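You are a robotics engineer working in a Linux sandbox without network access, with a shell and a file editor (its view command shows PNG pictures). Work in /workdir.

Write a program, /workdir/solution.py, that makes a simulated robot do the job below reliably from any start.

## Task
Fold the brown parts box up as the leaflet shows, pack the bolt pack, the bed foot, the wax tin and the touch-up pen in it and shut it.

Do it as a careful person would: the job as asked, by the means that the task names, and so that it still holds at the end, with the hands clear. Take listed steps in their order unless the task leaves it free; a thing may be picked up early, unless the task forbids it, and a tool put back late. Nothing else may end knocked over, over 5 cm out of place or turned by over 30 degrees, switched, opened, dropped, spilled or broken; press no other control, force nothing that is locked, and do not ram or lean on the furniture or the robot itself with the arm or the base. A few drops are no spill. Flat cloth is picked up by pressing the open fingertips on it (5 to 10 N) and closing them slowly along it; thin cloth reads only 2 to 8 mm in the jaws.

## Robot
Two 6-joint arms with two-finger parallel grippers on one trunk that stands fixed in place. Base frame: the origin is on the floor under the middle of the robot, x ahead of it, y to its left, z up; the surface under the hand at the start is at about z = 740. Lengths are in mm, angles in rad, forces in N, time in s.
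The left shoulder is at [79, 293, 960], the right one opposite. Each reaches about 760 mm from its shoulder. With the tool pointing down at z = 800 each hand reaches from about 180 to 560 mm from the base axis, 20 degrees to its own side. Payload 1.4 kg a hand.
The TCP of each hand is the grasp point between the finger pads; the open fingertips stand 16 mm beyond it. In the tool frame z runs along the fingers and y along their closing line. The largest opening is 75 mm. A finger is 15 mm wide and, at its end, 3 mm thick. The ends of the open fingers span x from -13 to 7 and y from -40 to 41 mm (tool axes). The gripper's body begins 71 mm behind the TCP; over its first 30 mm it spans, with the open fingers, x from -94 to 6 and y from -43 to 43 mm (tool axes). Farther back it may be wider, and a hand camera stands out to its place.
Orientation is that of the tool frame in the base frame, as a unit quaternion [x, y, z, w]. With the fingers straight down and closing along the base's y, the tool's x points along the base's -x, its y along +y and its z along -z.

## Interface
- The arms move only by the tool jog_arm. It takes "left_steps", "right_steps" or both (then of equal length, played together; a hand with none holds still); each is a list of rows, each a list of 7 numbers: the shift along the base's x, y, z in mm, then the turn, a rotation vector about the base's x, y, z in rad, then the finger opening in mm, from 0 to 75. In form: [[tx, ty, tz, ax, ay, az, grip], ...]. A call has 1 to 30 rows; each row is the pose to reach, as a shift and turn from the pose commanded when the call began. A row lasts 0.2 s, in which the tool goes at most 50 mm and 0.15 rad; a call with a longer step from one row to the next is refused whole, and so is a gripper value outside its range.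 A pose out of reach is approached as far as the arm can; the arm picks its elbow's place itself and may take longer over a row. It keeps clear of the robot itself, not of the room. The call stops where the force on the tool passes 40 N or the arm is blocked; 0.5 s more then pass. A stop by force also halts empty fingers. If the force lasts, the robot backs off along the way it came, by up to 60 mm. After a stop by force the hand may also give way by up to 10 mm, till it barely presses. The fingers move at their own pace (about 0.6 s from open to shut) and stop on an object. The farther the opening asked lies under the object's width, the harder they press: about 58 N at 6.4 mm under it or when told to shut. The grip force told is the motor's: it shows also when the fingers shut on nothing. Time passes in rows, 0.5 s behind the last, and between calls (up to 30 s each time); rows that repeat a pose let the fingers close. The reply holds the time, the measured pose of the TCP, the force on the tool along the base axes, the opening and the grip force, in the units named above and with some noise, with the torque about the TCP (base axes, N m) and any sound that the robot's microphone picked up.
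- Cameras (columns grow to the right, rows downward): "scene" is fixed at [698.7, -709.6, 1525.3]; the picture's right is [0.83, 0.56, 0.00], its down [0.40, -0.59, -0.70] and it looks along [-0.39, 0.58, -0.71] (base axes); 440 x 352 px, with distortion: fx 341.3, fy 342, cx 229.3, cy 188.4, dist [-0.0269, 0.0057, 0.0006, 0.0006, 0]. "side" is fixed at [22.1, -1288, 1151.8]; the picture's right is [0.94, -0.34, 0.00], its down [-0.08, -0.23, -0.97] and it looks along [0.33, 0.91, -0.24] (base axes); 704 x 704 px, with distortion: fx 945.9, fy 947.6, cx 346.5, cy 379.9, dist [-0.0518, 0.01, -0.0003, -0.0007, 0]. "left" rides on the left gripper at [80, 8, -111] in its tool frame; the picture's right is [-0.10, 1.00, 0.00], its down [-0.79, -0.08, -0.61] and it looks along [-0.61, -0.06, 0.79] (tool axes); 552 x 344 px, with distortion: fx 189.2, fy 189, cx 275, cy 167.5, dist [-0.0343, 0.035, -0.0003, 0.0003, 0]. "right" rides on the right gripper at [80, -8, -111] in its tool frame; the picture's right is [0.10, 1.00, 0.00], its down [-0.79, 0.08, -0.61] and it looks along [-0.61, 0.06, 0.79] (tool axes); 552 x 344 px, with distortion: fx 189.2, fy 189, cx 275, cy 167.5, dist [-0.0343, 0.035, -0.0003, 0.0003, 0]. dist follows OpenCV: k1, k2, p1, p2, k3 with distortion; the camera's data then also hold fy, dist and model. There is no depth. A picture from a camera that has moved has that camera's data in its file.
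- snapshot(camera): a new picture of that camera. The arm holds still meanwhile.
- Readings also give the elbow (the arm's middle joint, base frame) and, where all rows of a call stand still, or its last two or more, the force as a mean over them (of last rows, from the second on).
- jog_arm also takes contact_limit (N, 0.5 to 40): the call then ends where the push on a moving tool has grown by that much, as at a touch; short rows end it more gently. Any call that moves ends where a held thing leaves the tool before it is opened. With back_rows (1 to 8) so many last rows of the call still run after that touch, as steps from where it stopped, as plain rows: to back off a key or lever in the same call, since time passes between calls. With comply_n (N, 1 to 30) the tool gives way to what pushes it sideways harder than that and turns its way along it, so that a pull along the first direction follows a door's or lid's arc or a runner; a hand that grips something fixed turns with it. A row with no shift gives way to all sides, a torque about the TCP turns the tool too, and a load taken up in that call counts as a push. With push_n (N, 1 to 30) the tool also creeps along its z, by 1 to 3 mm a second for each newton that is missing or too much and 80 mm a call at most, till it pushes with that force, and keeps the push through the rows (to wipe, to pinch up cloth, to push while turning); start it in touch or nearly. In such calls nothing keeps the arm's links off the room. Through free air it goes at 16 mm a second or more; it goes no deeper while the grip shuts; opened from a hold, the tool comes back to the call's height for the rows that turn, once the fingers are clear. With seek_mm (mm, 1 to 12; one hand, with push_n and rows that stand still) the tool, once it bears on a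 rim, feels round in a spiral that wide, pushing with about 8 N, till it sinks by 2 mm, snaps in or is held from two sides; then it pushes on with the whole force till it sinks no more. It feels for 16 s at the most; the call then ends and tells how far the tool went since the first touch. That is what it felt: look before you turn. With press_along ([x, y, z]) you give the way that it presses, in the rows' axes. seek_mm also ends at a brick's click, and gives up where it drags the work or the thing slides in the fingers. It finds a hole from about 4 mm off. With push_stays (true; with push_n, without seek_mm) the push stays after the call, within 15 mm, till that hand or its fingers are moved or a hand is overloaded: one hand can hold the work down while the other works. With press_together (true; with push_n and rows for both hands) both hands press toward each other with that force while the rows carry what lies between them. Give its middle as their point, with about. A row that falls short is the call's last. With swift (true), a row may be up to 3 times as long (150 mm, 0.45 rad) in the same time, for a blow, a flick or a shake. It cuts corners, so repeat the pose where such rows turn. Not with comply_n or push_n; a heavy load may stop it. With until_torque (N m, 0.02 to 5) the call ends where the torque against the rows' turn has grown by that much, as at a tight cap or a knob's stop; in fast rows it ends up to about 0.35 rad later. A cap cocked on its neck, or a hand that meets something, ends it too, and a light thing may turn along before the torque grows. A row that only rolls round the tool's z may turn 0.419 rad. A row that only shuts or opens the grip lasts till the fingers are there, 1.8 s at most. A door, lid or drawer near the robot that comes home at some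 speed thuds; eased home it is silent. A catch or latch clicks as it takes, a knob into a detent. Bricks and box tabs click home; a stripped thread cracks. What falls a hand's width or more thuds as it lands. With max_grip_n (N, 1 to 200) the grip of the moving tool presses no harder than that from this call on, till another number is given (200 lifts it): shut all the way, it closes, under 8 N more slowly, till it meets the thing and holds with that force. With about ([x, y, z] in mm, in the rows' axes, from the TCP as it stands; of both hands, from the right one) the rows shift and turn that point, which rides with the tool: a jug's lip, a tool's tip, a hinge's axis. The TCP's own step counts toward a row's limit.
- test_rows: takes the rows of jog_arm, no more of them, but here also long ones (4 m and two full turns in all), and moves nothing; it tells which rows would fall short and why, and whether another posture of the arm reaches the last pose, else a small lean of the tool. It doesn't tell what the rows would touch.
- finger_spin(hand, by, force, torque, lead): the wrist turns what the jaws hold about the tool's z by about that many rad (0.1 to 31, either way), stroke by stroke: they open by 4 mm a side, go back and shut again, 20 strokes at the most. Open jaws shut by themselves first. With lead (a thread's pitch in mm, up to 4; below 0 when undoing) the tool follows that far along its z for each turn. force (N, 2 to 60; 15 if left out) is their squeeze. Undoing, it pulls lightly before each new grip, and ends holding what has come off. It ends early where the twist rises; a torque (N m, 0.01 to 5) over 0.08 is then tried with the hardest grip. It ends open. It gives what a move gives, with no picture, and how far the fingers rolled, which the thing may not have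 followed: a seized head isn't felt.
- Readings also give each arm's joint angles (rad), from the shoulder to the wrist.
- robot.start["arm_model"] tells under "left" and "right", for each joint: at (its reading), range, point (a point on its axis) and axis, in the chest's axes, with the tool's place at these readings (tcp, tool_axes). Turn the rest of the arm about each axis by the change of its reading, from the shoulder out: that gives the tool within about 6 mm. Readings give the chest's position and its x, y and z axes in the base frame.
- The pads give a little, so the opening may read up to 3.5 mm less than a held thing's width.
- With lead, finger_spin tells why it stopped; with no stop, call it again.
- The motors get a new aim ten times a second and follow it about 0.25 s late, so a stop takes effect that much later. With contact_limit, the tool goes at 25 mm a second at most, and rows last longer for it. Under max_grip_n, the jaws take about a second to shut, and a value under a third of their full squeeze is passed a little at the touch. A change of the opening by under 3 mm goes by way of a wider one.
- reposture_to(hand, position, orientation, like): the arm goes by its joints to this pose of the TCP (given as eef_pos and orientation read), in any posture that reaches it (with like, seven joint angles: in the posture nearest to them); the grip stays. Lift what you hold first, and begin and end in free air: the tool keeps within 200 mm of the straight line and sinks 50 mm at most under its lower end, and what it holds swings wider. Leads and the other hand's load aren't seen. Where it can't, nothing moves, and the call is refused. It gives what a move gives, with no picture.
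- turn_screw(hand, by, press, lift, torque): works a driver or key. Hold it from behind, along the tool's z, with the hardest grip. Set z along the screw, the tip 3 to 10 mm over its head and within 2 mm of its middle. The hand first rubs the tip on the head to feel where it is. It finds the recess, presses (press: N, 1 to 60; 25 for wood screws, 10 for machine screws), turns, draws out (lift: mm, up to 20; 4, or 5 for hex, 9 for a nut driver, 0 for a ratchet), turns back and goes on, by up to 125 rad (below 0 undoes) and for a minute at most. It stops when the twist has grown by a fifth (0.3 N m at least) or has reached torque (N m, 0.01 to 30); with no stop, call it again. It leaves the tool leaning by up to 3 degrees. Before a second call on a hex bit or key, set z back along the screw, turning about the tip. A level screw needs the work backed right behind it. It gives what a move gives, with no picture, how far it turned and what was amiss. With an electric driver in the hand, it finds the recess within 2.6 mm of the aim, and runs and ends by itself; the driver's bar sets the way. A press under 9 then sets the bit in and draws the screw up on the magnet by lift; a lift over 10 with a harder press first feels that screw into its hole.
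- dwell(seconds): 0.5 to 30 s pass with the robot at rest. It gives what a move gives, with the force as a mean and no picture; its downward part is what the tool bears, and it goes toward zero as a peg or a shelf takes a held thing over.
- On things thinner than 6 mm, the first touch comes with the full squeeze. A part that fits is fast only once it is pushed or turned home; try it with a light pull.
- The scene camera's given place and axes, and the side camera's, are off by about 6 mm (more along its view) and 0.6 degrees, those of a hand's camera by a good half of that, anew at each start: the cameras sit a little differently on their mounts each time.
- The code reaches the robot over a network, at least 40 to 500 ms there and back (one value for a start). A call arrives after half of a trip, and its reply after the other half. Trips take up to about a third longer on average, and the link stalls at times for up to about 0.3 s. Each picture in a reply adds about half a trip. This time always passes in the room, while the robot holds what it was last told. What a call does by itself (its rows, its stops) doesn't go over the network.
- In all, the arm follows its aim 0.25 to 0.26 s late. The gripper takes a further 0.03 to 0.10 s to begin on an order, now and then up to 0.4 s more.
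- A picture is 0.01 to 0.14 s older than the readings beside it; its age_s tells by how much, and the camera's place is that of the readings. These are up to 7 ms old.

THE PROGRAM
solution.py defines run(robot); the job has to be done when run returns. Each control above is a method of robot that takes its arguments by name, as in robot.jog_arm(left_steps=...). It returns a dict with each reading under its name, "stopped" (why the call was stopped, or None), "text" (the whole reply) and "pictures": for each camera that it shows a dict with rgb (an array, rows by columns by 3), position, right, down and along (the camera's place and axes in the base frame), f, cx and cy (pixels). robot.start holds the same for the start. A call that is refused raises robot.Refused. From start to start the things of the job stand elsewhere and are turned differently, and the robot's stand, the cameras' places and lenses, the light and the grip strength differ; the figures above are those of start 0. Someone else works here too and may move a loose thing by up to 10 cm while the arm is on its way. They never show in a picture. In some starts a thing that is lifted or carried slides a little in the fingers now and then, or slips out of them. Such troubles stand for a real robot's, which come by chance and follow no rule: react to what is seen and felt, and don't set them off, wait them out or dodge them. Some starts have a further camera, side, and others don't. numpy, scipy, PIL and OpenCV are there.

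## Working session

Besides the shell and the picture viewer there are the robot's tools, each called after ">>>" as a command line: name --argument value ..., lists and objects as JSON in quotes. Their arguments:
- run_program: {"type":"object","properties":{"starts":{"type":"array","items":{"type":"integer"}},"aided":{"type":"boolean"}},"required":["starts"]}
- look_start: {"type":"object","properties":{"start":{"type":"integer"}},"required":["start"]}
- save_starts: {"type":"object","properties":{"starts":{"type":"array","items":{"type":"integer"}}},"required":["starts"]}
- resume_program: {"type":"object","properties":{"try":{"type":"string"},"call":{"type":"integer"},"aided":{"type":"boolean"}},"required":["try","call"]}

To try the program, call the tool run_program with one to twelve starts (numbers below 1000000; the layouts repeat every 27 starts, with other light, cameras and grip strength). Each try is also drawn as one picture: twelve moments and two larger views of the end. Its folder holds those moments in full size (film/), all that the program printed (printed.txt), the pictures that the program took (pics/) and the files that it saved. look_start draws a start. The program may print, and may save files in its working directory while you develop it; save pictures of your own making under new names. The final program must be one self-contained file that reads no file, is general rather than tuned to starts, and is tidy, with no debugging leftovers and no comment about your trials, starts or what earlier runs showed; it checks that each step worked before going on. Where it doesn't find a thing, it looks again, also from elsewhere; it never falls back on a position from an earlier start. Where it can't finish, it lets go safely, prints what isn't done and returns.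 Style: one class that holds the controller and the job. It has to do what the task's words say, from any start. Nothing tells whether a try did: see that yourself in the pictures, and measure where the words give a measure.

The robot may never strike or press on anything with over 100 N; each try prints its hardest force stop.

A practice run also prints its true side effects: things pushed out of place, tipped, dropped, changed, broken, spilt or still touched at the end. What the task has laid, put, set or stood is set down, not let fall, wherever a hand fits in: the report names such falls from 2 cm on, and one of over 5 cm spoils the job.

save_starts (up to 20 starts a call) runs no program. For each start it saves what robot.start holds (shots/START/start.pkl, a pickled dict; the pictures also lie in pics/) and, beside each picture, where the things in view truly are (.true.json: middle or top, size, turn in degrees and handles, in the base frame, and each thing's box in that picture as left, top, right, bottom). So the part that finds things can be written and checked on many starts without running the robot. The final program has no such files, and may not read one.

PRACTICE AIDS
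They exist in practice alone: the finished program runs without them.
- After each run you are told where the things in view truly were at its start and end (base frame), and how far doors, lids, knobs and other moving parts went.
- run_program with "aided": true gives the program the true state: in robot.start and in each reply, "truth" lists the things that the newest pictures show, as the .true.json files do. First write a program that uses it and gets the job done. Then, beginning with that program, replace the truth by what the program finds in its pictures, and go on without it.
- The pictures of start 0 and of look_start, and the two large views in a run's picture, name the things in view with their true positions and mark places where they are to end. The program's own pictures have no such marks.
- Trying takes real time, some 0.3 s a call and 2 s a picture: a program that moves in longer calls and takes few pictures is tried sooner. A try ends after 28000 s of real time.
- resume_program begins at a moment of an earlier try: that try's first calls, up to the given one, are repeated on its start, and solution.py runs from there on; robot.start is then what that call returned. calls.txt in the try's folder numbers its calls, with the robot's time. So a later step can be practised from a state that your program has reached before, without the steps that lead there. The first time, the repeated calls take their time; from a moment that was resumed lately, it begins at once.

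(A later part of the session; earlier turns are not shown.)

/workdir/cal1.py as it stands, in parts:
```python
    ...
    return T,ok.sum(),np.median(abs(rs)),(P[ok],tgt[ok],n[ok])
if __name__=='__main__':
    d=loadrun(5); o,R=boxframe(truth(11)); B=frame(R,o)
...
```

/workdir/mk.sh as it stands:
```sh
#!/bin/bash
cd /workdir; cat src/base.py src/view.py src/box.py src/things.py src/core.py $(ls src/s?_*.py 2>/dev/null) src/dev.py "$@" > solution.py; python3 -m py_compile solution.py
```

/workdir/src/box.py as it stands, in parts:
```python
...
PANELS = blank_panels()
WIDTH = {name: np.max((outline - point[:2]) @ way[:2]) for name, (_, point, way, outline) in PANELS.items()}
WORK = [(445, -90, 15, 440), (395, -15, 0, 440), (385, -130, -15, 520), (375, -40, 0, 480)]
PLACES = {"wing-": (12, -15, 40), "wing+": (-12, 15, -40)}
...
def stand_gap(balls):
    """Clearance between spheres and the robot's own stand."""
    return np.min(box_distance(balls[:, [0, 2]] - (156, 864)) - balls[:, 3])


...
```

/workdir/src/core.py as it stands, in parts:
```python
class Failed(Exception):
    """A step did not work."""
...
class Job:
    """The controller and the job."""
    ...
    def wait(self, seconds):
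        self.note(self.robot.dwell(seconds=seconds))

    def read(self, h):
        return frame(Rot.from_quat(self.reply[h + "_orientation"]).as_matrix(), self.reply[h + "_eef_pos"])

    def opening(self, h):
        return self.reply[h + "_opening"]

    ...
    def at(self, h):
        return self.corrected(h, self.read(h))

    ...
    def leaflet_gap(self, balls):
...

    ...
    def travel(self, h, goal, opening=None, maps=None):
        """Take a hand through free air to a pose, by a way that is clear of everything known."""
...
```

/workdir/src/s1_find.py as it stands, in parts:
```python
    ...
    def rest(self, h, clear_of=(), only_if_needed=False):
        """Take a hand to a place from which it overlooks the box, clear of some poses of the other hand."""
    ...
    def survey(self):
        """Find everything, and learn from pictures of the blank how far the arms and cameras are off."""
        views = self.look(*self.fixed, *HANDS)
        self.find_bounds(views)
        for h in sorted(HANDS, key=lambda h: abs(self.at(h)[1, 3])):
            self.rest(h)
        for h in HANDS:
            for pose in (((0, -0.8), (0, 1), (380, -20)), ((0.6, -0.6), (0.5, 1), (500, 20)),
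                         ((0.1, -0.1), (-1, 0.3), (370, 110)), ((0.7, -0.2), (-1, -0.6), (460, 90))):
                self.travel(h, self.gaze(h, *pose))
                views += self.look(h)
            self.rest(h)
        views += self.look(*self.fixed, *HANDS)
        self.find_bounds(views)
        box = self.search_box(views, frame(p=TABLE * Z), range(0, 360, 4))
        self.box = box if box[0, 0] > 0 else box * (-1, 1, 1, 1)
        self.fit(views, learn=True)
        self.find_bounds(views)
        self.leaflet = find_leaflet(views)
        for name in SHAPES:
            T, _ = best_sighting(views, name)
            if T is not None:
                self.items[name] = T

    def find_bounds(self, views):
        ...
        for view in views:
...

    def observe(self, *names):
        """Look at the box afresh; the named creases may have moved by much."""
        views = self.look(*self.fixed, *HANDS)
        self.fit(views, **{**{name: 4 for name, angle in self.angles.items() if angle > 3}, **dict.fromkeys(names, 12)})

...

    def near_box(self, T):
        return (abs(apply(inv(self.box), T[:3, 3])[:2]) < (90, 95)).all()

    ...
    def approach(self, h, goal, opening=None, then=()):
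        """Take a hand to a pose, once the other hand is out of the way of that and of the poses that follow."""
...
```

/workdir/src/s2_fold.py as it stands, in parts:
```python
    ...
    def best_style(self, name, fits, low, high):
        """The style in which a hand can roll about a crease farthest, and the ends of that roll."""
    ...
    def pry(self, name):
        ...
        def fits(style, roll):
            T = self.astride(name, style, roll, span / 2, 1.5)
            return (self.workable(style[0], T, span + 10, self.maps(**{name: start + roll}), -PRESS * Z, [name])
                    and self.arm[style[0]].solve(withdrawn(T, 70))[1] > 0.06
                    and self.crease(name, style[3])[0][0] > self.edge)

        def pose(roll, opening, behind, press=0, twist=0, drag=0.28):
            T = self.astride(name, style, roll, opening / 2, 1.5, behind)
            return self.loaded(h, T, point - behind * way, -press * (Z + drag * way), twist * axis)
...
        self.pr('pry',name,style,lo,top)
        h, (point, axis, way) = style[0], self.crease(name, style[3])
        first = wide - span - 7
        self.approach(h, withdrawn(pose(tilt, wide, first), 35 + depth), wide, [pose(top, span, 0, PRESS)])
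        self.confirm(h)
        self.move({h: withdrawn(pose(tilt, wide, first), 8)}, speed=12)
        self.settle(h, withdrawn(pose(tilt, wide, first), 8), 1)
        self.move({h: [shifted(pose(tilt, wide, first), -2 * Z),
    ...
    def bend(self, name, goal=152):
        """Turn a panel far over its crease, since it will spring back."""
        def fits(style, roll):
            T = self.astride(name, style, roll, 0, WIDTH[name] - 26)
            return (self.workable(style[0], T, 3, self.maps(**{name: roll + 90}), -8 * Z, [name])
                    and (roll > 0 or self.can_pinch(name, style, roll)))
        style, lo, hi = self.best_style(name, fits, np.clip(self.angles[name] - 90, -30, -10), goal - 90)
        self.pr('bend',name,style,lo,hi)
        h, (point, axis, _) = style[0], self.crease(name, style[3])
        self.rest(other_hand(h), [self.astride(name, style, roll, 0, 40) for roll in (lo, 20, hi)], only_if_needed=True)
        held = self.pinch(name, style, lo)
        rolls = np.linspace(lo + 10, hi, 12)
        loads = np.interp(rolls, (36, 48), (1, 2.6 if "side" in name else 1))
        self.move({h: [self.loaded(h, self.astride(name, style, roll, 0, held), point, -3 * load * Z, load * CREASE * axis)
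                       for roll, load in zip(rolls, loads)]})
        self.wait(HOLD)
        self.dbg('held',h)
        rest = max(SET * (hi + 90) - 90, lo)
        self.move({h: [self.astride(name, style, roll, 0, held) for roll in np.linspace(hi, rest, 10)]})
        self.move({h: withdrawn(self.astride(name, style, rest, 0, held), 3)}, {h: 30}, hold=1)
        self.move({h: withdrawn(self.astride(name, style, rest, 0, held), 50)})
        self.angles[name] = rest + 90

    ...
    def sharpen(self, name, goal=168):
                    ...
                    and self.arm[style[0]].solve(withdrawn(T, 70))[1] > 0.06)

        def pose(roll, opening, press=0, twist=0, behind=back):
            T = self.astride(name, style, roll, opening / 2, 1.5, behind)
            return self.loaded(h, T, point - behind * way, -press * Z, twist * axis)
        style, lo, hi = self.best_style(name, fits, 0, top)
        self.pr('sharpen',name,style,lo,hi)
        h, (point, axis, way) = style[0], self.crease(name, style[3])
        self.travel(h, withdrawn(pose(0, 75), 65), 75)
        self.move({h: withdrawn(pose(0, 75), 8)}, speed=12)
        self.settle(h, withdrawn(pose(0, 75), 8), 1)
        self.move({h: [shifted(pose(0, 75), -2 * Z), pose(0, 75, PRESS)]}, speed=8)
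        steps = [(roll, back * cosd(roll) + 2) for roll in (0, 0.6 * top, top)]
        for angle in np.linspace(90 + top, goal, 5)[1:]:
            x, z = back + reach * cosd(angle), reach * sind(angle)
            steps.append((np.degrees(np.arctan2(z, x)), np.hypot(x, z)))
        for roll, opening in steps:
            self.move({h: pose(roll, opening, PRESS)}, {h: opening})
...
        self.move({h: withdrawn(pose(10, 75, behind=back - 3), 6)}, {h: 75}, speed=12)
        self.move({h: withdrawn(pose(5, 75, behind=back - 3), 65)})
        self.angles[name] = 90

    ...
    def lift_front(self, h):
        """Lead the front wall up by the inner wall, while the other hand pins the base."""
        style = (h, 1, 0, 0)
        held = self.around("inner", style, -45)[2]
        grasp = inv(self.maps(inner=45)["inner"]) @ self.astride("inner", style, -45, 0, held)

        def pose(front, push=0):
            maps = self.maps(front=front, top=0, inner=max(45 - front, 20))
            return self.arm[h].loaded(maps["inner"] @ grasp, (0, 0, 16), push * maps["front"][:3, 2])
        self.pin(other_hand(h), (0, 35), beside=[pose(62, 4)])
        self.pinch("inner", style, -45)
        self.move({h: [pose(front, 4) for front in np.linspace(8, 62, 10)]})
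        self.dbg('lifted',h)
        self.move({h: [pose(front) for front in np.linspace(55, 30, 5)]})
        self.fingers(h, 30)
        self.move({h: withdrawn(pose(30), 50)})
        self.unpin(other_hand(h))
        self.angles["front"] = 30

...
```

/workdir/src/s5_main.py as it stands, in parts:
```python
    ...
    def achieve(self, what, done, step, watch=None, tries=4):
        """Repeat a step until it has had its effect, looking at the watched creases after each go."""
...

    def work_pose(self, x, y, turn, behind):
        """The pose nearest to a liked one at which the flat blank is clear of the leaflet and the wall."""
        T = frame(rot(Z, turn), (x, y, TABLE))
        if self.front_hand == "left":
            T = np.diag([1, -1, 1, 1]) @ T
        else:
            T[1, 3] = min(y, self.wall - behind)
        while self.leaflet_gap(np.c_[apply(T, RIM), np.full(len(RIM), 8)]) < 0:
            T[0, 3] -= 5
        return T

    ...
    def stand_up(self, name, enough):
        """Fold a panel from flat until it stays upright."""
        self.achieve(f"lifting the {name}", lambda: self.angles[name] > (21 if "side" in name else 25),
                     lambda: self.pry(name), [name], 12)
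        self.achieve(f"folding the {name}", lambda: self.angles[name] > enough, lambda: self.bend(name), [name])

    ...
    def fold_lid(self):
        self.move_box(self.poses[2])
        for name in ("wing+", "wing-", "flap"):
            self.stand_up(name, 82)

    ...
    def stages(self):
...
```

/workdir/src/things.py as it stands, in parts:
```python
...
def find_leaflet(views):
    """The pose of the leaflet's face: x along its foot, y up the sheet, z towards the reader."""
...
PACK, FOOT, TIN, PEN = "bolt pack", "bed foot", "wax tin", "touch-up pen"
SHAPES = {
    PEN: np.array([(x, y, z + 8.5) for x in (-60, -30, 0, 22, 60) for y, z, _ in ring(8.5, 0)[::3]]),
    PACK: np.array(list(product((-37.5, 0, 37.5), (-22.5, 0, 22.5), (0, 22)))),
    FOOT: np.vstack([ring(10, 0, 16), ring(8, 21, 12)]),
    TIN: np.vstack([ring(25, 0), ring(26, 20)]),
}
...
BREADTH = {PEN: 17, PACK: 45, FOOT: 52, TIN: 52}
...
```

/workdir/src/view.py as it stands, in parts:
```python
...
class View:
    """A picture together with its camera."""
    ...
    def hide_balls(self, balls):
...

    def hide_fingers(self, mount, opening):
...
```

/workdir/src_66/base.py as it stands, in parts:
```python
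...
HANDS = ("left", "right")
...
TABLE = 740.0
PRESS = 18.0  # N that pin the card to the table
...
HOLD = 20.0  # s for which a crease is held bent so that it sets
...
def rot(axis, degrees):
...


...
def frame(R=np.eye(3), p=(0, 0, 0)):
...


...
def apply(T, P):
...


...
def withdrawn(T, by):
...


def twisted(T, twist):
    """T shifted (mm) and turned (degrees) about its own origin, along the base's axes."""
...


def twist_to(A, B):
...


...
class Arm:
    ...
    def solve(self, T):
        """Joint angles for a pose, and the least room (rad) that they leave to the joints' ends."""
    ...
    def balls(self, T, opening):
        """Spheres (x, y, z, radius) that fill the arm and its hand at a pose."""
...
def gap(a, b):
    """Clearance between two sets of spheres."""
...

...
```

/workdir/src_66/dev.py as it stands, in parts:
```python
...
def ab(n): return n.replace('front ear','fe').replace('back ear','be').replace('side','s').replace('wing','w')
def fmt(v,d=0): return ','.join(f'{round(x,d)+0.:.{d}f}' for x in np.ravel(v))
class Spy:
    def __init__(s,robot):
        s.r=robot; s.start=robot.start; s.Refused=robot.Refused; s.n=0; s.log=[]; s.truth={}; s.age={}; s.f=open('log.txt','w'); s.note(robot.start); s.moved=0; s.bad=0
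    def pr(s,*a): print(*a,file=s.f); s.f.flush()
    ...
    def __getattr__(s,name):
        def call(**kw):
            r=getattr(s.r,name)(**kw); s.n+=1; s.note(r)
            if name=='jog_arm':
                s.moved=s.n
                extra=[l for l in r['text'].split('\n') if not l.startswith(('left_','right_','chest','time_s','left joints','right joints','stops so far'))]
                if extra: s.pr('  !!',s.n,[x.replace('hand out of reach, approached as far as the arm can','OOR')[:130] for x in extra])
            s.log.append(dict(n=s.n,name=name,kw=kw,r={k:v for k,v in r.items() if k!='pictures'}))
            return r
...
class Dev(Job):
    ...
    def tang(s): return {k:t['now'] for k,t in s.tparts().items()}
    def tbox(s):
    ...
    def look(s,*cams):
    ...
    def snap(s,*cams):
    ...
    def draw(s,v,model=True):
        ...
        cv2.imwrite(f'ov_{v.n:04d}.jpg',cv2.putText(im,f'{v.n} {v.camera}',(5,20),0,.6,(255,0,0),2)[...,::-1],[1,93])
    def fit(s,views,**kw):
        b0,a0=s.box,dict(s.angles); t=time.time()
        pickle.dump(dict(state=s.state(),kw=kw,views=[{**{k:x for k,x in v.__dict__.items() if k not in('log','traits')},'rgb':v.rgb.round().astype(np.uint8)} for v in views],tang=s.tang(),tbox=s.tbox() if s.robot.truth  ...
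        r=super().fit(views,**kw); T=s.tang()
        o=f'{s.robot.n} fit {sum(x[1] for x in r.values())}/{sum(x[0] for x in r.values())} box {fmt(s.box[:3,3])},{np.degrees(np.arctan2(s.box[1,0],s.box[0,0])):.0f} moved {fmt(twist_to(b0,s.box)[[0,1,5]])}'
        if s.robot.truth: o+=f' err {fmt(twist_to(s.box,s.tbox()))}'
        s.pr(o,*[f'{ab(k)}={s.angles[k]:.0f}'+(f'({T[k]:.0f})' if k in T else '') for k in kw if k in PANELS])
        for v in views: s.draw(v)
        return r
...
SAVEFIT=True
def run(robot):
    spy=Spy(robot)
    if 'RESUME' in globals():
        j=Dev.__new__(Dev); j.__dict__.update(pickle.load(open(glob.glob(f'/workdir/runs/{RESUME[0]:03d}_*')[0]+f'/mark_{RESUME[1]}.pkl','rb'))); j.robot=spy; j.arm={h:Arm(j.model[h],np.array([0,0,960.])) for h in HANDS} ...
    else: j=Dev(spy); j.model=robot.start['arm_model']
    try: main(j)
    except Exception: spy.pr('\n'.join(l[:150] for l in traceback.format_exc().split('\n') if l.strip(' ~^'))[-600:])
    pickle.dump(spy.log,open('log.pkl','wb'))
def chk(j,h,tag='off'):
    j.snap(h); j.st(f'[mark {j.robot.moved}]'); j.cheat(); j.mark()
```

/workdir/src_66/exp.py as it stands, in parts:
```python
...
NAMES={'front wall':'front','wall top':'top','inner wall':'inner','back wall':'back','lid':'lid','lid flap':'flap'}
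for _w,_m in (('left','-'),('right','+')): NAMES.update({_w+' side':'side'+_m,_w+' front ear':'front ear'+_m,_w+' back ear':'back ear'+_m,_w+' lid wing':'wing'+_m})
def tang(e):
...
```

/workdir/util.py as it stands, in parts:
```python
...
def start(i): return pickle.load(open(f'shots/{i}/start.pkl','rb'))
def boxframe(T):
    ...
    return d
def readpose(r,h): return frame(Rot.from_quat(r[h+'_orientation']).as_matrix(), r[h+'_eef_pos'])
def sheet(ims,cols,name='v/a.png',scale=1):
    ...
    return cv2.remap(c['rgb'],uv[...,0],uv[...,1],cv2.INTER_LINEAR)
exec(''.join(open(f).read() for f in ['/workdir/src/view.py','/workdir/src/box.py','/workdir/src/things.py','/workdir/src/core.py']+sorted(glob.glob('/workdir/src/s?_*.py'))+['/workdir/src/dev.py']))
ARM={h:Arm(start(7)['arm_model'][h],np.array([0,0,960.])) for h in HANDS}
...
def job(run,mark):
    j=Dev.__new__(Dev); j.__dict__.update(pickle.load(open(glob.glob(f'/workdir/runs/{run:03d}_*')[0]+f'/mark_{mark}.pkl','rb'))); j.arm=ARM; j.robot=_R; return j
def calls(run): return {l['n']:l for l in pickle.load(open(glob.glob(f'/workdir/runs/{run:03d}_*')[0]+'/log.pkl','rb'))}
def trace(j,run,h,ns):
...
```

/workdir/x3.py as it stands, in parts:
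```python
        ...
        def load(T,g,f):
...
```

```bash
cd /workdir && python3 - <<'E'
f='src/dev.py'; s=open(f).read()
a=s.index('    def fit(s,views'); b=s.index('def run(robot)')
s=s[:a]+'''    def dbg(s,tag,c):
        if VERBOSE is True or any(tag.startswith(v) for v in VERBOSE): s.snap(c); s.st(tag,c if c in HANDS else None)
    def terr(s,name):
        t=s.robot.truth.get(name)
        if not t or name not in s.items: return ''
        T=s.items[name]; return f"err {fmt(np.array(t['centre'][:2])-T[:2,3])},{(np.degrees(np.arctan2(T[1,0],T[0,0]))-t['yaw']+45)%90-45:.0f} z{t['centre'][2]:.0f}"
    def keep(s,kind,views,**kw):
        pickle.dump(dict(state=s.state(),views=[{**{k:x for k,x in v.__dict__.items() if k not in('log','traits','rgb')},'hidden':np.packbits(v.hidden>0)} for v in views],tang=s.tang(),tbox=s.tbox() if s.robot.truth else None,**kw),open(f'{kind}_{s.robot.n:04d}.pkl','wb'))
    def update(s,views,names):
        s.keep('obs',views,names=names); b0=s.box; t=time.time()
        r=super().update(views,names); T=s.tang()
        o=f'{s.robot.n} obs {r:.2f} box {fmt(s.box[:2,3])},{np.degrees(np.arctan2(s.box[1,0],s.box[0,0])):.0f} mv {fmt(twist_to(b0,s.box)[[0,1,5]])}'
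        if s.robot.truth: o+=f' err {fmt(twist_to(s.box,s.tbox())[[0,1,2,5]])}'
        s.pr(o,*[f'{ab(k)}={s.angles[k]:.0f}'+(f'({T[k]:.0f})' if k in T else '') for k in PANELS if k in names or abs(T.get(k,s.angles[k])-s.angles[k])>6])
        for v in views: s.draw(v)
        if CHEAT and s.robot.truth: s.cheat(); return 1
        return r
    def in_place(s,views):
        s.keep('con',views); return super().in_place(views)
    def state(s): return {k:v for k,v in s.__dict__.items() if k not in('robot','arm')}
    def mark(s,tag=''):
        pickle.dump(s.state(),open(f'mark_{s.robot.moved}.pkl','wb')); tag and s.pr(f'== {tag} #{s.attempt} M{s.robot.moved} t={s.reply["time_s"]:.0f} real={time.time()-T0:.0f} cpu={time.process_time():.0f}')
    def cheat(s):
        s.box=s.tbox(); s.angles.update(s.tang())
T0=time.time(); VERBOSE=(); CHEAT=False; STOP=99
cv2.setNumThreads(1)
def main(j):
    for j.stage in range(getattr(j,'stage',0),min(STOP,len(j.stages()))):
        j.mark(); j.stages()[j.stage]()
    j.stage+=1; j.mark('END')
'''+s[b:s.index('def chk(')]
s=s.replace("if name=='jog_arm':","if name!='snapshot':").replace("    except Exception: spy.pr(","    except (Failed,Unfinished) as e: spy.pr('GAVE UP',repr(e))\n    except Exception: spy.pr(")
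s=s.replace("s.log.append(dict(n=s.n,name=name,kw=kw,r={k:v for k,v in r.items() if k!='pictures'}))","pickle.dump(dict(n=s.n,name=name,kw=kw,r={k:v for k,v in r.items() if k!='pictures'}),s.log); s.log.flush()").replace("s.log=[];","s.log=open('log.pkl','wb');").replace("    pickle.dump(spy.log,open('log.pkl','wb'))\n","")
open(f,'w').write(s)
f='src/s1_find.py'; s=open(f).read()
a=s.index('    def observe('); b=s.index('    def near_box(')
s=s[:a]+'''    def update(self, views, names):
        seen = self.fit(views, **{**{name: 4 for name, angle in self.angles.items() if angle > 3}, **dict.fromkeys(names, 12)})
        return sum(found for _, found in seen.values()) / (1 + sum(count for count, _ in seen.values()))

    def observe(self, *names):
        """Look at the box afresh; the named creases may have moved by much."""
        self.update(self.look(*self.fixed, *HANDS), names)

    def in_place(self, views):
        return True

    def confirm(self, h):
        """Make sure, just before a hand touches it, that the box is still where it was."""
        if not self.in_place(self.look(h)):
            raise Failed("the box is no longer where it was")

'''+s[b:]
open(f,'w').write(s)
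f='util.py'; s=open(f).read()
s=s.replace("""def calls(run): return {l['n']:l for l in pickle.load(open(glob.glob(f'/workdir/runs/{run:03d}_*')[0]+'/log.pkl','rb'))}""","""def rdir(run): return glob.glob(f'/workdir/runs/{run:03d}_*')[0] if isinstance(run,int) else '/workdir/runs/%03d_start%s'%tuple(map(int,run.split('.')))
def calls(run):
    f=open(rdir(run)+'/log.pkl','rb'); o={}
    while f.peek(1): l=pickle.load(f); o[l['n']]=l
    return o
def obs(f):
    d=pickle.load(open(f,'rb')); j=Dev.__new__(Dev); j.__dict__.update(d['state']); j.arm=ARM; j.robot=_R; V=[]
    for x in d['views']:
        v=View(dict(rgb=cv2.imread(f.rsplit('/',1)[0]+f"/pics/{x['n']:03d}_{x['camera']}.png")[...,::-1],right=X,down=Y,along=Z,position=X,f=1,cx=0,cy=0)); v.__dict__.update(x); v.hidden=255*np.unpackbits(x['hidden']).reshape(v.rgb.shape[:2]); V.append(v)
    return j,V,d""").replace("glob.glob(f'/workdir/runs/{run:03d}_*')[0]+f'/mark_","rdir(run)+f'/mark_")
open(f,'w').write(s)
f='src/dev.py'; s=open(f).read()
s=s.replace("glob.glob(f'/workdir/runs/{RESUME[0]:03d}_*')[0]+f'/mark_","'/workdir/runs/%03d_start%d'%tuple(map(int,RESUME[0].split('.')))+f'/mark_")
open(f,'w').write(s)
E
cat > dry.py <<'E'
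import os; os.environ['OMP_NUM_THREADS']=os.environ['OPENBLAS_NUM_THREADS']='1'
from util import *
class Fake:
    class Refused(Exception): pass
    truth={}; n=0
    def __init__(s,st): s.start=st; s.T={h:readpose(st,h) for h in HANDS}; s.g=dict.fromkeys(HANDS,75.); s.t=0; s.thick=5; s.warn=set()
    def reply(s,text=''):
        r=dict(stopped=None,text=text,time_s=s.t); s.n+=1
        for h in HANDS: r.update({h+'_eef_pos':s.T[h][:3,3],h+'_orientation':Rot.from_matrix(s.T[h][:3,:3]).as_quat(),h+'_opening':max(s.g[h],s.thick)})
        return r
    def dwell(s,seconds): s.t+=seconds; return s.reply()
    def jog_arm(s,left_steps,right_steps,**kw):
        T0=dict(s.T); s.t+=.2*len(left_steps)+.8
        for rows in zip(left_steps,right_steps):
            B=[]
            for h,r in zip(HANDS,rows):
                assert 0<=r[6]<=75
                s.T[h]=twisted(T0[h],np.r_[r[:3],np.degrees(r[3:6])]); s.g[h]=r[6]; B.append(ARM[h].balls(s.T[h],r[6]))
                if ARM[h].solve(s.T[h])[1]<0: s.warn.add('OOR'+h[0])
                if stand_gap(B[-1])<0: s.warn.add('stand'+h[0])
                if s.j.leaflet_gap(B[-1])<-15: s.warn.add('leaf'+h[0])
                if (B[-1][:,1]+B[-1][:,3]).max()>s.j.wall-10: s.warn.add('wall')
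            if gap(*B)<10: s.warn.add('arms')
        return s.reply()
class Dry(Job):
    loud=False
    def pr(s,*a):
        if s.loud: print(*a)
        if a[0] in('pry','bend','sharpen'): s.out.append(f'{a[0][0]}{ab(a[1])}:{a[2][0][0]}{a[3]:.0f}/{a[4]:.0f}')
        elif a[0]=='ear': s.out.append(f'{ab(a[1])}:{a[2][2]:.0f}/{a[2][3]:.0f}')
        elif ':' in a[0]: s.out.append('<'+a[0]+'>'); raise Unfinished
    def mark(s,w):
        if s.robot.warn: s.out.append(f'!{s.what}:{s.robot.warn}'); s.robot.warn=set()
        s.what=w
    def dbg(s,*a): pass
    terr=observe=confirm=find_item=close_look=dbg
    def press_home(s): s.clicks=2; super().press_home()
    def carry(s,n,h,g,goal): s.out.append(f'{n[-4:]}>{fmt(goal[:2,3])}'); s.robot.thick=BREADTH[n]; super().carry(n,h,g,goal); s.robot.thick=5
    def draw_near(s,n):
        super().draw_near(n); h=HANDS[int(s.items[n][1,3]<0)]; s.items[n][:2,3]=apply(s.at(h),(0,0,56))[:2]; s.out.append(f'draw{n[-4:]}')
def layout(i):
    f=f'v/lay{i}.pkl'
    if not os.path.exists(f):
        s=start(i); j=Job(Fake(s)); V=[]; T=truth(i)
        for c in ('scene','left','right','side'):
            v=View(s['pictures'][c]); v.camera=c
            for h in HANDS: v.hide_fingers(j.mount[h],75) if h==c else v.hide_balls(j.arm[h].balls(j.at(h),75))
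            V.append(v)
        j.find_bounds(V[:3]); j.leaflet=find_leaflet(V); o,R=boxframe(T); j.box=frame(R,o)*(np.sign(R[0,0]),1,1,1)
        j.items={n:frame(rot(Z,T[n]['yaw']+90*(n==PEN)),[*T[n]['centre'][:2],740]) for n in SHAPES}
        s.pop('pictures'); pickle.dump({k:v for k,v in j.__dict__.items() if k not in('robot','arm')},open(f,'wb'))
    j=Dry.__new__(Dry); j.__dict__.update(pickle.load(open(f,'rb'))); j.arm=ARM; j.robot=Fake(j.reply); j.robot.j=j; j.out=[]; j.what=''; return j
def go(j,stages):
    try:
        for h in sorted(HANDS,key=lambda h:abs(j.at(h)[1,3])): j.rest(h)
        for st in stages: st()
    except (Failed,Unfinished) as e: j.out.append(f'GAVE UP {e}')
    j.mark(''); return ' '.join(j.out)
if __name__=='__main__':
    for i in map(int,sys.argv[1:]):
        j=layout(i); t=time.time(); o=go(j,j.stages()[1:]); print(i,o,f't={j.robot.t:.0f} n={j.robot.n} cpu={time.time()-t:.0f}',flush=True)
E
timeout 550 python3 dry.py 22 & timeout 550 python3 dry.py 6; wait
```

```text
Traceback (most recent call last):
  File "/workdir/dry.py", line 61, in <module>
    j=layout(i); t=time.time(); o=go(j,j.stages()[1:]); print(i,o,f't={j.robot.t:.0f} n={j.robot.n} cpu={time.time()-t:.0f}',flush=True)
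                                  ~~^^^^^^^^^^^^^^^^^^
  File "/workdir/dry.py", line 56, in go
    for st in stages: st()
                      ~~^^
  File "<string>", line 1593, in fold_front
  File "<string>", line 1533, in achieve
  File "<string>", line 1593, in <lambda>
  File "<string>", line 1124, in lift_front
IndexError: tuple index out of range
Traceback (most recent call last):
  File "/workdir/dry.py", line 61, in <module>
    j=layout(i); t=time.time(); o=go(j,j.stages()[1:]); print(i,o,f't={j.robot.t:.0f} n={j.robot.n} cpu={time.time()-t:.0f}',flush=True)
                                  ~~^^^^^^^^^^^^^^^^^^
  File "/workdir/dry.py", line 56, in go
    for st in stages: st()
                      ~~^^
  File "<string>", line 1593, in fold_front
  File "<string>", line 1533, in achieve
  File "<string>", line 1593, in <lambda>
  File "<string>", line 1124, in lift_front
IndexError: tuple index out of range
```

```bash
cd /workdir && grep -n -A26 'def around' src_55/s2_fold.py | cut -c1-150; sed -i 's/held = self.around("inner", style, -45)\[2\]/held = WIDTH["inner"] - 26/' src/s2_fold.py; timeout 550 python3 dry.py 22 2>&1 | tail -5 & timeout 550 python3 dry.py 6 2>&1 | tail -5; wait
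```

```text
114:    def around(self, name, style, roll):
115-        """The open fingers' pose around a panel, their opening, and how far up it their tips will hold it."""
116-        width, skew = WIDTH[name], roll + 90 - self.angles[name]
117-        spare = np.interp(skew, (10, 35), (21, 12))
118-        inner, outer = min(20 * sind(skew), width * sind(skew)) - spare, max(width * sind(skew), 0) + spare
119-        tilt = roll + self.angles[PANELS[name][0]]
120-        up = max(width * cosd(skew) - 26, (3 - outer * sind(tilt)) / cosd(tilt))
121-        return self.astride(name, style, roll, (inner + outer) / 2, up), outer - inner, width * (1 - cosd(skew)) + up
122-
123-    def can_pinch(self, name, style, roll):
124-        T, opening, _ = self.around(name, style, roll)
125-        return all(self.workable(style[0], withdrawn(T, by), opening, self.maps(), -Z, [name]) for by in (0, 55))
126-
127-    def pinch(self, name, style, roll):
128-        """Pinch a panel that stands up a little, which turns it into line with the fingers."""
129-        h = style[0]
130-        T, opening, held = self.around(name, style, roll)
131-        self.travel(h, withdrawn(T, 55), opening)
132-        self.enter(h, T, 36)
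133-        self.settle(h, T)
134-        self.move({h: self.astride(name, style, roll, 0, held)}, {h: 0}, speed=6, hold=2)
135-        self.snap(h); self.st('pinched',h)
136-        return held
137-
138-    def bend(self, name, hands, goal=152):
139-        """Turn a panel far over its crease, since it will spring back."""
140-        def fits(style, roll):
22  pen>480,440 foot>360,-430 ps+:l-3/33 ps+:l-3/45 bs+:l-10/58 ps-:l-3/33 ps-:l-3/45 bs-:l-30/58 pinner:r-4/33 pinner:r-3/45 fe+:0/138 fe-:0/138 be+:0/150 be-:0/150 pw+:l3/33 <lifting the wing+: the left hand cannot reach far enough> GAVE UP  t=586 n=219 cpu=16
6  pen>390,410 foot>360,-430 ps+:r-3/33 ps+:r-3/45 bs+:r-10/58 ps-:r-3/33 ps-:r-3/45 bs-:r-30/58 pinner:l-4/33 pinner:l-3/45 fe+:0/138 fe-:0/138 be+:0/150 be-:0/150 pw+:r3/33 <lifting the wing+: the right hand cannot reach far enough> GAVE UP  t=589 n=220 cpu=17
```

```bash
cd /workdir && cat > sub.py <<'E'
import glob
def sub(a,b):
    hits=[f for f in glob.glob('/workdir/src/*.py') if 'exp.py' not in f and a in open(f).read()]
    assert len(hits)==1 and open(hits[0]).read().count(a)==1,(hits,a)
    s=open(hits[0]).read(); open(hits[0],'w').write(s.replace(a,b))
def put(name,text):
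    """replace a method or function"""
    import re
    pad='    ' if text.startswith('    ') or not text else ''
    hits=[f for f in glob.glob('/workdir/src/*.py') if not f.endswith(('exp.py','dev.py')) and f'\n{pad}def {name}(' in open(f).read()]
    assert len(hits)==1,(hits,name)
    s=open(hits[0]).read(); a=s.index(f'\n{pad}def {name}(')+1
    m=re.search(r'\n\n+(?=%s)'%(r'    [^ \n]|[^ \n]' if pad else r'[^ \n]'),s[a:]); b=a+m.start()+1 if m else len(s)
    open(hits[0],'w').write(s[:a]+text+s[b:] if text else s[:a-1]+s[b:])
E
python3 - <<'E'
from sub import *
sub('''        style, lo, top = self.best_style(name, fits, tilt, 33 if flat else 45)''','''        style, lo, top = self.best_style(name, lambda style, roll: fits(style, roll) and (roll != 10 or fits(style, tilt)),
                                         tilt, 33 if flat else 45)''')
E
cat > t14.py <<'E'
from dry import *
def tray(x,y,yaw):
    j=layout(22); j.items={}; j.box=frame(rot(Z,yaw),(x,y,740)); j.poses=[j.box]*4; j.wall=700; j.edge=200
    j.angles.update({n:90 for n in PANELS if n.startswith(('side','front','back ear'))},top=80,inner=100); return j
if __name__=='__main__':
  for yaw in map(int,sys.argv[1:]):
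    for x,y in product((340,390,440),(-200,-110,-20)):
        o=f'{yaw} {x} {y}:'
        for n in ('wing+','wing-','flap'):
            j=tray(x,y,yaw); j.angles.update({m:90 for m in ('wing+','wing-')[:('wing+','wing-','flap').index(n)]})
            r=go(j,[lambda:j.stand_up(n,50)]); o+=' | '+('--' if 'GAVE' in r else ' '.join(w.split(':')[1] for w in r.split() if ':' in w))
        print(o,flush=True)
E
python3 t14.py -30 -15 > v/o1 & python3 t14.py 0 15 > v/o2; wait; cat v/o1 v/o2
```

```text
-30 340 -200: | r-4/33 r-3/45 r-3/45 r-20/40 | r-4/33 r-3/45 r-3/45 r-30/58 | l-4/33 l-3/45 l-3/45 l-30/58
-30 340 -110: | -- | r-4/33 r-3/45 r-3/45 r-30/40 | l-4/33 l-3/45 l-3/45 l-30/58
-30 340 -20: | -- | l-4/31 l-3/30 l-3/30 l-3/30 l-3/30 l-30/40 | l-4/33 l-3/45 l-3/45 l-30/58
-30 390 -200: | -- | r-4/33 r-3/42 r-3/42 r-30/40 | l-4/33 l-3/45 l-3/45 l-30/58
-30 390 -110: | -- | -- | l-4/33 l-3/45 l-3/45 l-30/58
-30 390 -20: | -- | -- | l-4/33 l-3/45 l-3/45 l-30/58
-30 440 -200: | -- | -- | l-4/33 l-3/45 l-3/45 l-30/53
-30 440 -110: | -- | -- | l-4/33 l-3/45 l-3/45 l-30/53
-30 440 -20: | -- | -- | l-4/33 l-3/45 l-3/45 l-30/53
-15 340 -200: | r-4/33 r-3/45 r-3/45 r-10/40 | r-4/33 r-3/45 r-3/42 r-30/58 | l-4/33 l-3/45 l-3/45 l-30/58
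-15 340 -110: | l-4/33 l-3/45 l-3/45 l0/58 | l-4/31 r-3/45 r-3/45 l-30/40 | l-4/33 l-3/45 l-3/45 l-30/58
-15 340 -20: | l-4/33 l-3/45 l-3/45 l0/58 | l-4/33 l-3/33 l-3/33 l-3/33 l-30/40 | l-4/33 l-3/45 l-3/45 l-30/58
-15 390 -200: | -- | r-4/33 r-3/42 r-3/42 r-30/40 | l-4/33 l-3/45 l-3/45 l-30/58
-15 390 -110: | -- | -- | l-4/33 l-3/45 l-3/45 l-30/58
-15 390 -20: | -- | l-4/29 l-3/28 l-3/28 l-3/28 l-3/30 l-3/30 l-30/36 | l-4/33 l-3/45 l-3/45 l-30/58
-15 440 -200: | -- | r-4/31 r-3/30 r-3/30 r-3/30 r-3/30 r-30/36 | l-4/33 l-3/45 l-3/45 l-30/58
-15 440 -110: | -- | -- | l-4/33 l-3/45 l-3/45 l-30/58
-15 440 -20: | -- | -- | l-4/33 l-3/45 l-3/45 l-30/58
0 340 -200: | l-4/33 l-3/45 l-3/45 l-20/58 | l-4/33 l-3/36 l-3/36 r0/53 | l-4/33 l-3/45 l-3/45 l-30/49
0 340 -110: | l-4/33 l-3/45 l-3/45 l-20/53 | l-4/33 l-3/42 l-3/42 l0/53 | l-4/33 l-3/45 l-3/45 l-30/53
0 340 -20: | l-4/33 l-3/45 l-3/45 l-20/53 | l-4/33 l-3/42 {'standl'} l-3/45 {'standl'} l0/53 | l-4/33 l-3/45 l-3/45 l-30/53
0 390 -200: | l-4/33 l-3/45 l-3/45 l-10/58 | l-4/33 l-3/45 l-3/45 l-20/53 | l-4/33 l-3/45 l-3/45 l-30/53
0 390 -110: | l-4/33 l-3/45 l-3/45 l-10/58 | l-4/33 l-3/42 l-3/42 l-30/36 | l-4/33 l-3/45 l-3/45 l-30/58
0 390 -20: | l-4/33 l-3/45 l-3/45 l-10/58 | l-4/33 l-3/39 l-3/39 l-30/45 | l-4/33 l-3/45 l-3/45 l-30/58
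0 440 -200: | l-4/33 l-3/45 l-3/45 l0/58 | l-4/31 l-3/42 l-3/42 l-30/49 | l-4/33 l-3/45 l-3/45 l-30/53
0 440 -110: | l-4/33 l-3/45 l-3/45 l0/58 | l-4/33 l-3/36 l-3/36 l-30/45 | l-4/33 l-3/45 l-3/45 l-30/58
0 440 -20: | l-4/33 l-3/45 l-3/45 l0/58 | l-4/31 l-3/33 l-3/33 l-3/33 l-30/40 | l-4/33 l-3/45 l-3/45 l-30/58
15 340 -200: | l-4/33 l-3/45 r-3/45 l-30/49 | -- | --
15 340 -110: | l-4/33 l-3/45 l-3/45 l-30/49 | -- | --
15 340 -20: | l-4/33 l-3/45 l-3/45 l-30/49 | -- | --
15 390 -200: | l-4/33 l-3/45 l-3/45 l-30/53 | l-4/33 l-3/39 l-3/39 l0/53 | --
15 390 -110: | l-4/33 l-3/45 l-3/45 l-30/53 | l-4/33 l-3/45 l-3/45 l-10/36 | l-4/33 l-3/36 l-3/36 l-30/40
15 390 -20: | l-4/33 l-3/45 l-3/45 l-30/45 | l-4/33 l-3/45 l-3/45 l-10/36 | l-4/33 l-3/39 l-3/39 l-30/40
15 440 -200: | l-4/33 l-3/45 l-3/45 l-30/53 | l-4/33 l-3/45 l-3/45 l-20/53 | r-4/33 r-3/45 r-3/45 l-30/40
15 440 -110: | l-4/33 l-3/45 l-3/45 l-30/53 | l-4/33 l-3/45 l-3/45 l-30/36 | l-4/33 l-3/45 l-3/42 l-30/49
15 440 -20: | l-4/33 l-3/45 l-3/45 l-20/53 | l-4/33 l-3/45 l-3/45 l-30/40 | l-4/33 l-3/45 l-3/45 l-30/53
```

```bash
cd /workdir && python3 - <<'E'
from sub import *
sub('''        self.achieve(f"folding the {name}", lambda: self.angles[name] > enough, lambda: self.bend(name), [name])''','''        self.achieve(f"folding the {name}", lambda: self.angles[name] > enough, lambda: (
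            self.bend if "side" in name or self.angles[name] < 60 else self.sharpen)(name), [name], 5)''')
sub('''            self.dbg(f'sh {roll:.0f} {opening:.0f}',h)
''','''        self.wait(HOLD)
        self.dbg('sharp',h)
''')
sub("        self.travel(h, withdrawn(pose(0, 75), 65), 75)\n","        self.approach(h, withdrawn(pose(0, 75), 65), 75, [pose(top, back, PRESS)])\n        self.confirm(h)\n")
E
cat > t15.py <<'E'
from t14 import *
for x in map(int,sys.argv[1:]):
    for y in (-110,-60,-15):
        o=f'{x} {y}:'
        j=tray(x,y,0); j.angles=dict.fromkeys(PANELS,0.); j.angles.update({'side+':86,'side-':86}); o+=go(j,[j.fold_ears,j.fold_front]).replace('pinner:','')
        j=tray(x,y,0); j.angles.update({'wing+':75,'wing-':75,'flap':75}); o+=' | '+go(j,[j.fold_lid])
        j=tray(x,y,0); j.angles.update({'wing+':90,'wing-':90,'flap':90}); o+=' | '+go(j,[j.fold_back])
        j=tray(x,y,0); j.angles.update({'wing+':90,'wing-':90,'flap':90},back=42,lid=15); o+=' | '+go(j,[j.shut_lid])
        print(o,flush=True)
E
python3 t15.py 370 395 > v/o1 2>&1 & python3 t15.py 420 445 > v/o2 2>&1; wait; cat v/o1 v/o2
```

```text
370 -110:r-4/33 r-3/45 fe+:0/138 fe-:0/138 be+:0/150 be-:20/150 | sw+:l0/36 sw-:l0/34 sflap:l0/35 |  | 
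370 -60:r-4/33 r-3/45 fe+:0/138 fe-:0/138 be+:0/150 be-:10/150 | sw+:l0/36 sw-:l0/32 sflap:l0/35 |  | 
370 -15:r-4/33 r-3/45 fe+:0/138 fe-:0/138 be+:0/150 be-:5/150 | sw+:l0/36 sw-:l0/34 sflap:l0/35 |  | 
395 -110:r-4/33 r-3/45 fe+:0/138 fe-:0/138 be+:0/131 be-:20/150 | sw+:l0/36 sw-:l0/36 sflap:l0/35 |  | 
395 -60:r-4/33 r-3/45 fe+:0/138 fe-:0/138 be+:0/150 be-:10/150 | sw+:l0/36 sw-:l0/29 sflap:l0/35 |  | 
395 -15:r-4/33 r-3/45 fe+:0/138 fe-:0/138 be+:0/150 be-:0/150 | sw+:l0/36 sw-:l0/29 sflap:l0/35 |  | 
420 -110:r-4/33 r-3/45 fe+:0/138 fe-:0/138 be+:0/122 be-:15/150 be+:72/121 be+:71/120 be+:71/120 GAVE UP turning the back ears in | sw+:l0/36 sw-:l0/36 sflap:l0/35 |  | 
420 -60:r-4/33 r-3/45 fe+:0/138 fe-:0/138 be+:0/131 be-:10/150 | sw+:l0/36 sw-:l0/27 sflap:l0/35 |  | 
420 -15:r-4/33 r-3/45 fe+:0/138 fe-:0/138 be+:0/150 be-:0/150 | sw+:l0/36 sw-:l0/27 sflap:l0/35 |  | 
445 -110:r-4/33 r-3/45 fe+:0/138 fe-:0/138 be+:5/114 be-:20/150 be+:67/114 be+:67/114 be+:67/114 GAVE UP turning the back ears in | sw+:l0/36 sw-:l0/29 sflap:l0/35 |  | 
445 -60:r-4/33 r-3/45 fe+:0/138 fe-:0/138 be+:0/131 be-:10/150 | sw+:l0/36 sw-:l0/23 sflap:l0/35 |  | 
445 -15:r-4/33 r-3/45 fe+:0/138 fe-:0/138 be+:0/141 be-:0/150 !creasing the front wall's top:{'OORr'} | sw+:l0/36 sw-:l0/25 sflap:l0/35 |  | 
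```

```bash
cd /workdir && python3 - <<'E'
from sub import *
sub('WORK = [(445, -90, 15, 440), (395, -15, 0, 440), (385, -130, -15, 520), (375, -40, 0, 480)]','WORK = [(445, -90, 15, 440, 105), (395, -15, 0, 440, 65), (400, -175, 0, 520, 100), (385, -25, 0, 490, 70)]')
sub("def work_pose(self, x, y, turn, behind):","def work_pose(self, x, y, turn, behind, inset):")
sub("T = frame(rot(Z, turn), (x, y, TABLE))","T = frame(rot(Z, turn), (max(x, self.edge + inset), y, TABLE))")
sub('''        for name in ("wing+", "wing-", "flap"):
            self.stand_up(name, 82)''','''        for name, enough in (("wing+", 84), ("wing-", 84), ("flap", 86)):
            self.stand_up(name, enough)''')
sub("self.angles[name] = rest + 90","self.angles[name] = 0.66 * (hi + 76)")
E
cat > dryall.sh <<'E'
#!/bin/bash
cd /workdir; echo ${@:-$(seq 0 26)} | xargs -n1 -P2 python3 dry.py 2>&1 | sort -n | sed -E 's/ p[a-z+-]+:[lr]-[34]\/(33|45|42)//g; s/ [fb]e[+-]:(0|5)\/(138|150)//g; s/ b[a-z+-]+:[lr]-[123]0\/(58|62)//g' | cut -c1-330
E
chmod +x dryall.sh; time ./dryall.sh
```

```text
0  pen>360,440 bw-:l-30/49 sw-:l0/36 bflap:l-30/53 sflap:l0/35  pen>383,-23 pack>426,-25 foot>339,-56  tin>339,13 <packing the wax tin: the left hand found no clear way> GAVE UP  t=1105 n=414 cpu=30
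1  pen>390,440 pack>480,-460 bw-:l-30/49 sw-:l0/36 bflap:l-30/53 sflap:l0/35  pen>383,-23 pack>426,-25 drawfoot foot>339,-56  tin>339,13 <packing the wax tin: the left hand found no clear way> GAVE UP  t=1176 n=439 cpu=36
2  pen>510,410 foot>330,-460  tin>390,440 bw-:l-30/49 sw-:l0/36 bflap:l-30/53 sflap:l0/35  pen>383,-23 pack>426,-25 foot>339,-56  tin>339,13 <packing the wax tin: the left hand found no clear way> GAVE UP  t=1177 n=444 cpu=39
3 pack>390,-460 foot>510,-460 bw-:l-30/49 sw-:l0/36 bflap:l-30/53 sflap:l0/35  pen>383,-23 pack>426,-25 foot>339,-56  tin>339,13 <packing the wax tin: the left hand found no clear way> GAVE UP  t=1143 n=428 cpu=40
4  pen>510,410 pack>360,-460 bw-:l-30/49 sw-:l0/36 bflap:l-30/53 sflap:l0/35  pen>383,-23 <packing the touch-up pen: the left hand found no clear way> GAVE UP  t=1041 n=382 cpu=34
5  pen>510,410 pack>360,-460 foot>480,-460 bw-:l-30/49 sw-:l0/36 bflap:l-30/53 sflap:l0/35  pen>383,-23 <packing the touch-up pen: the left hand found no clear way> GAVE UP  t=1077 n=397 cpu=34
6  pen>390,440 foot>360,-430 bw-:r-30/49 sw-:r0/36 bflap:r-30/53 sflap:r0/35  pen>383,23 pack>426,25 foot>339,56  tin>339,-13 <shutting the lid: the right hand found no clear way> GAVE UP  t=1157 n=432 cpu=39
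7  pen>510,410 bw+:l0/58 bw-:l-30/45 sw-:l0/36  pen>401,-23 <packing the touch-up pen: the left hand found no clear way> GAVE UP  t=996 n=356 cpu=29
8  pen>510,410 foot>420,-460 bw+:l0/58 bw-:l-30/45 sw-:l0/36  pen>416,-23 <packing the touch-up pen: the left hand found no clear way> GAVE UP  t=1044 n=372 cpu=30
9 foot>450,-460  tin>480,440 bw-:l-30/49 sw-:l0/36 bflap:l-30/53 sflap:l0/35  pen>383,-23 drawpack pack>426,-25 foot>339,-56  tin>339,13 <packing the wax tin: the left hand found no clear way> GAVE UP  t=1174 n=436 cpu=41
10  pen>630,290 pack>420,-460 bw+:l0/58 bw-:l-30/45 sw-:l0/34  pen>411,-23 <packing the touch-up pen: the left hand found no clear way> GAVE UP  t=1033 n=371 cpu=32
11 foot>450,-460 bw-:l-30/49 sw-:l0/36 bflap:l-30/53 sflap:l0/35  pen>383,-23 drawpack pack>426,-25 foot>339,-56  tin>339,13 <packing the wax tin: the left hand found no clear way> GAVE UP  t=1148 n=424 cpu=35
12  pen>270,380  tin>480,440 bw-:l-30/49 sw-:l0/36 bflap:l-30/53 sflap:l0/35  pen>383,-23 pack>426,-25 foot>339,-56  tin>339,13 <packing the wax tin: the left hand found no clear way> GAVE UP  t=1137 n=428 cpu=40
13  pen>360,440 pack>510,-460  tin>480,470 bw-:l-30/49 sw-:l0/36 bflap:l-30/53 sflap:l0/35  pen>383,-23 pack>426,-25 foot>339,-56  tin>339,13 <packing the wax tin: the left hand found no clear way> GAVE UP  t=1176 n=442 cpu=42
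14 foot>390,-460  tin>300,440 bw-:l-30/49 sw-:l0/36 bflap:l-30/53 sflap:l0/35  pen>383,-23 pack>426,-25 foot>339,-56  tin>339,13 <packing the wax tin: the left hand found no clear way> GAVE UP  t=1155 n=428 cpu=39
15  pen>450,440  tin>330,470 bw-:l-30/49 sw-:l0/36 bflap:l-30/53 sflap:l0/35  pen>383,-23 pack>426,-25 foot>339,-56  tin>339,13 <packing the wax tin: the left hand found no clear way> GAVE UP  t=1134 n=426 cpu=37
16  pen>540,380  tin>600,260 bw-:l-30/49 sw-:l0/36 bflap:l-30/53 sflap:l0/35  pen>383,-23 <packing the touch-up pen: the left hand found no clear way> GAVE UP  t=1043 n=382 cpu=41
17  pen>270,380 foot>480,-460  tin>540,380 bw-:l-30/49 sw-:l0/36 bflap:l-30/53 sflap:l0/35  pen>383,-23 pack>426,-25 foot>339,-56  tin>339,13 <packing the wax tin: the left hand found no clear way> GAVE UP  t=1168 n=442 cpu=48
18  pen>420,440 foot>480,-460  tin>540,410 bw-:l-30/49 sw-:l0/36 bflap:l-30/53 sflap:l0/35  pen>383,-23 drawpack pack>426,-25 foot>339,-56  tin>339,13 <packing the wax tin: the left hand found no clear way> GAVE UP  t=1194 n=448 cpu=40
19  pen>570,350  tin>600,230 bw-:l-30/49 sw-:l0/36 bflap:l-30/53 sflap:l0/35  pen>383,-23 <packing the touch-up pen: the left hand found no clear way> GAVE UP  t=1048 n=383 cpu=40
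20 foot>390,-460 bw-:l-30/49 sw-:l0/36 bflap:l-30/53 sflap:l0/35  pen>383,-23 drawpack pack>426,-25 foot>339,-56  tin>339,13 <packing the wax tin: the left hand found no clear way> GAVE UP  t=1148 n=421 cpu=34
21  pen>330,440 foot>450,-460  tin>540,380 ps-:r-3/29 bw-:l-30/49 sw-:l0/36 bflap:l-30/53 sflap:l0/35  pen>383,-23 pack>426,-25 foot>339,-56  tin>339,13 <packing the wax tin: the left hand found no clear way> GAVE UP  t=1207 n=447 cpu=41
22  pen>480,440 pack>480,-460 foot>360,-460 bw-:l-30/49 sw-:l0/36 bflap:l-30/53 sflap:l0/35  pen>383,-23 pack>426,-25 foot>339,-56  tin>339,13 <packing the wax tin: the left hand found no clear way> GAVE UP  t=1164 n=441 cpu=40
23 pack>450,-460 foot>360,-460 bw-:l-30/49 sw-:l0/36 bflap:l-30/53 sflap:l0/35  pen>383,-23 pack>426,-25 foot>339,-56 draw tin  tin>339,13 <shutting the lid: the left hand found no clear way> GAVE UP  t=1177 n=437 cpu=35
24  pen>390,440 foot>480,-460 bw-:l-30/49 sw-:l0/36 bflap:l-30/53 sflap:l0/35  pen>383,-23 pack>426,-25 foot>339,-56  tin>339,13 <shutting the lid: the left hand found no clear way> GAVE UP  t=1169 n=434 cpu=35
25  pen>570,380 foot>360,-460  tin>600,230 bw-:l-30/49 sw-:l0/36 bflap:l-30/53 sflap:l0/35  pen>383,-23 <packing the touch-up pen: the left hand found no clear way> GAVE UP  t=1065 n=396 cpu=38
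26  pen>390,440 foot>480,-430 bs-:l-20/40 bs-:r-13/58 bw-:r-30/49 sw-:r0/36 bflap:r-30/53 sflap:r0/35  pen>383,23 drawpack drawpack drawpack <packing the bolt pack: the bolt pack cannot be grasped> GAVE UP  t=1168 n=416 cpu=39
real	8m44.533s
user	17m3.351s
sys	0m2.184s
```

```bash
cd /workdir
sed -i '1i import os\nos.environ["OMP_NUM_THREADS"] = os.environ["OPENBLAS_NUM_THREADS"] = "1"' src/base.py
echo "CHEAT=True; STOP=7; VERBOSE=('ro ','rock 0','ridge','raised','tipped','sharp','curled','lifted')" > x.py; ./mk.sh x.py
```

```text
(no output)
```

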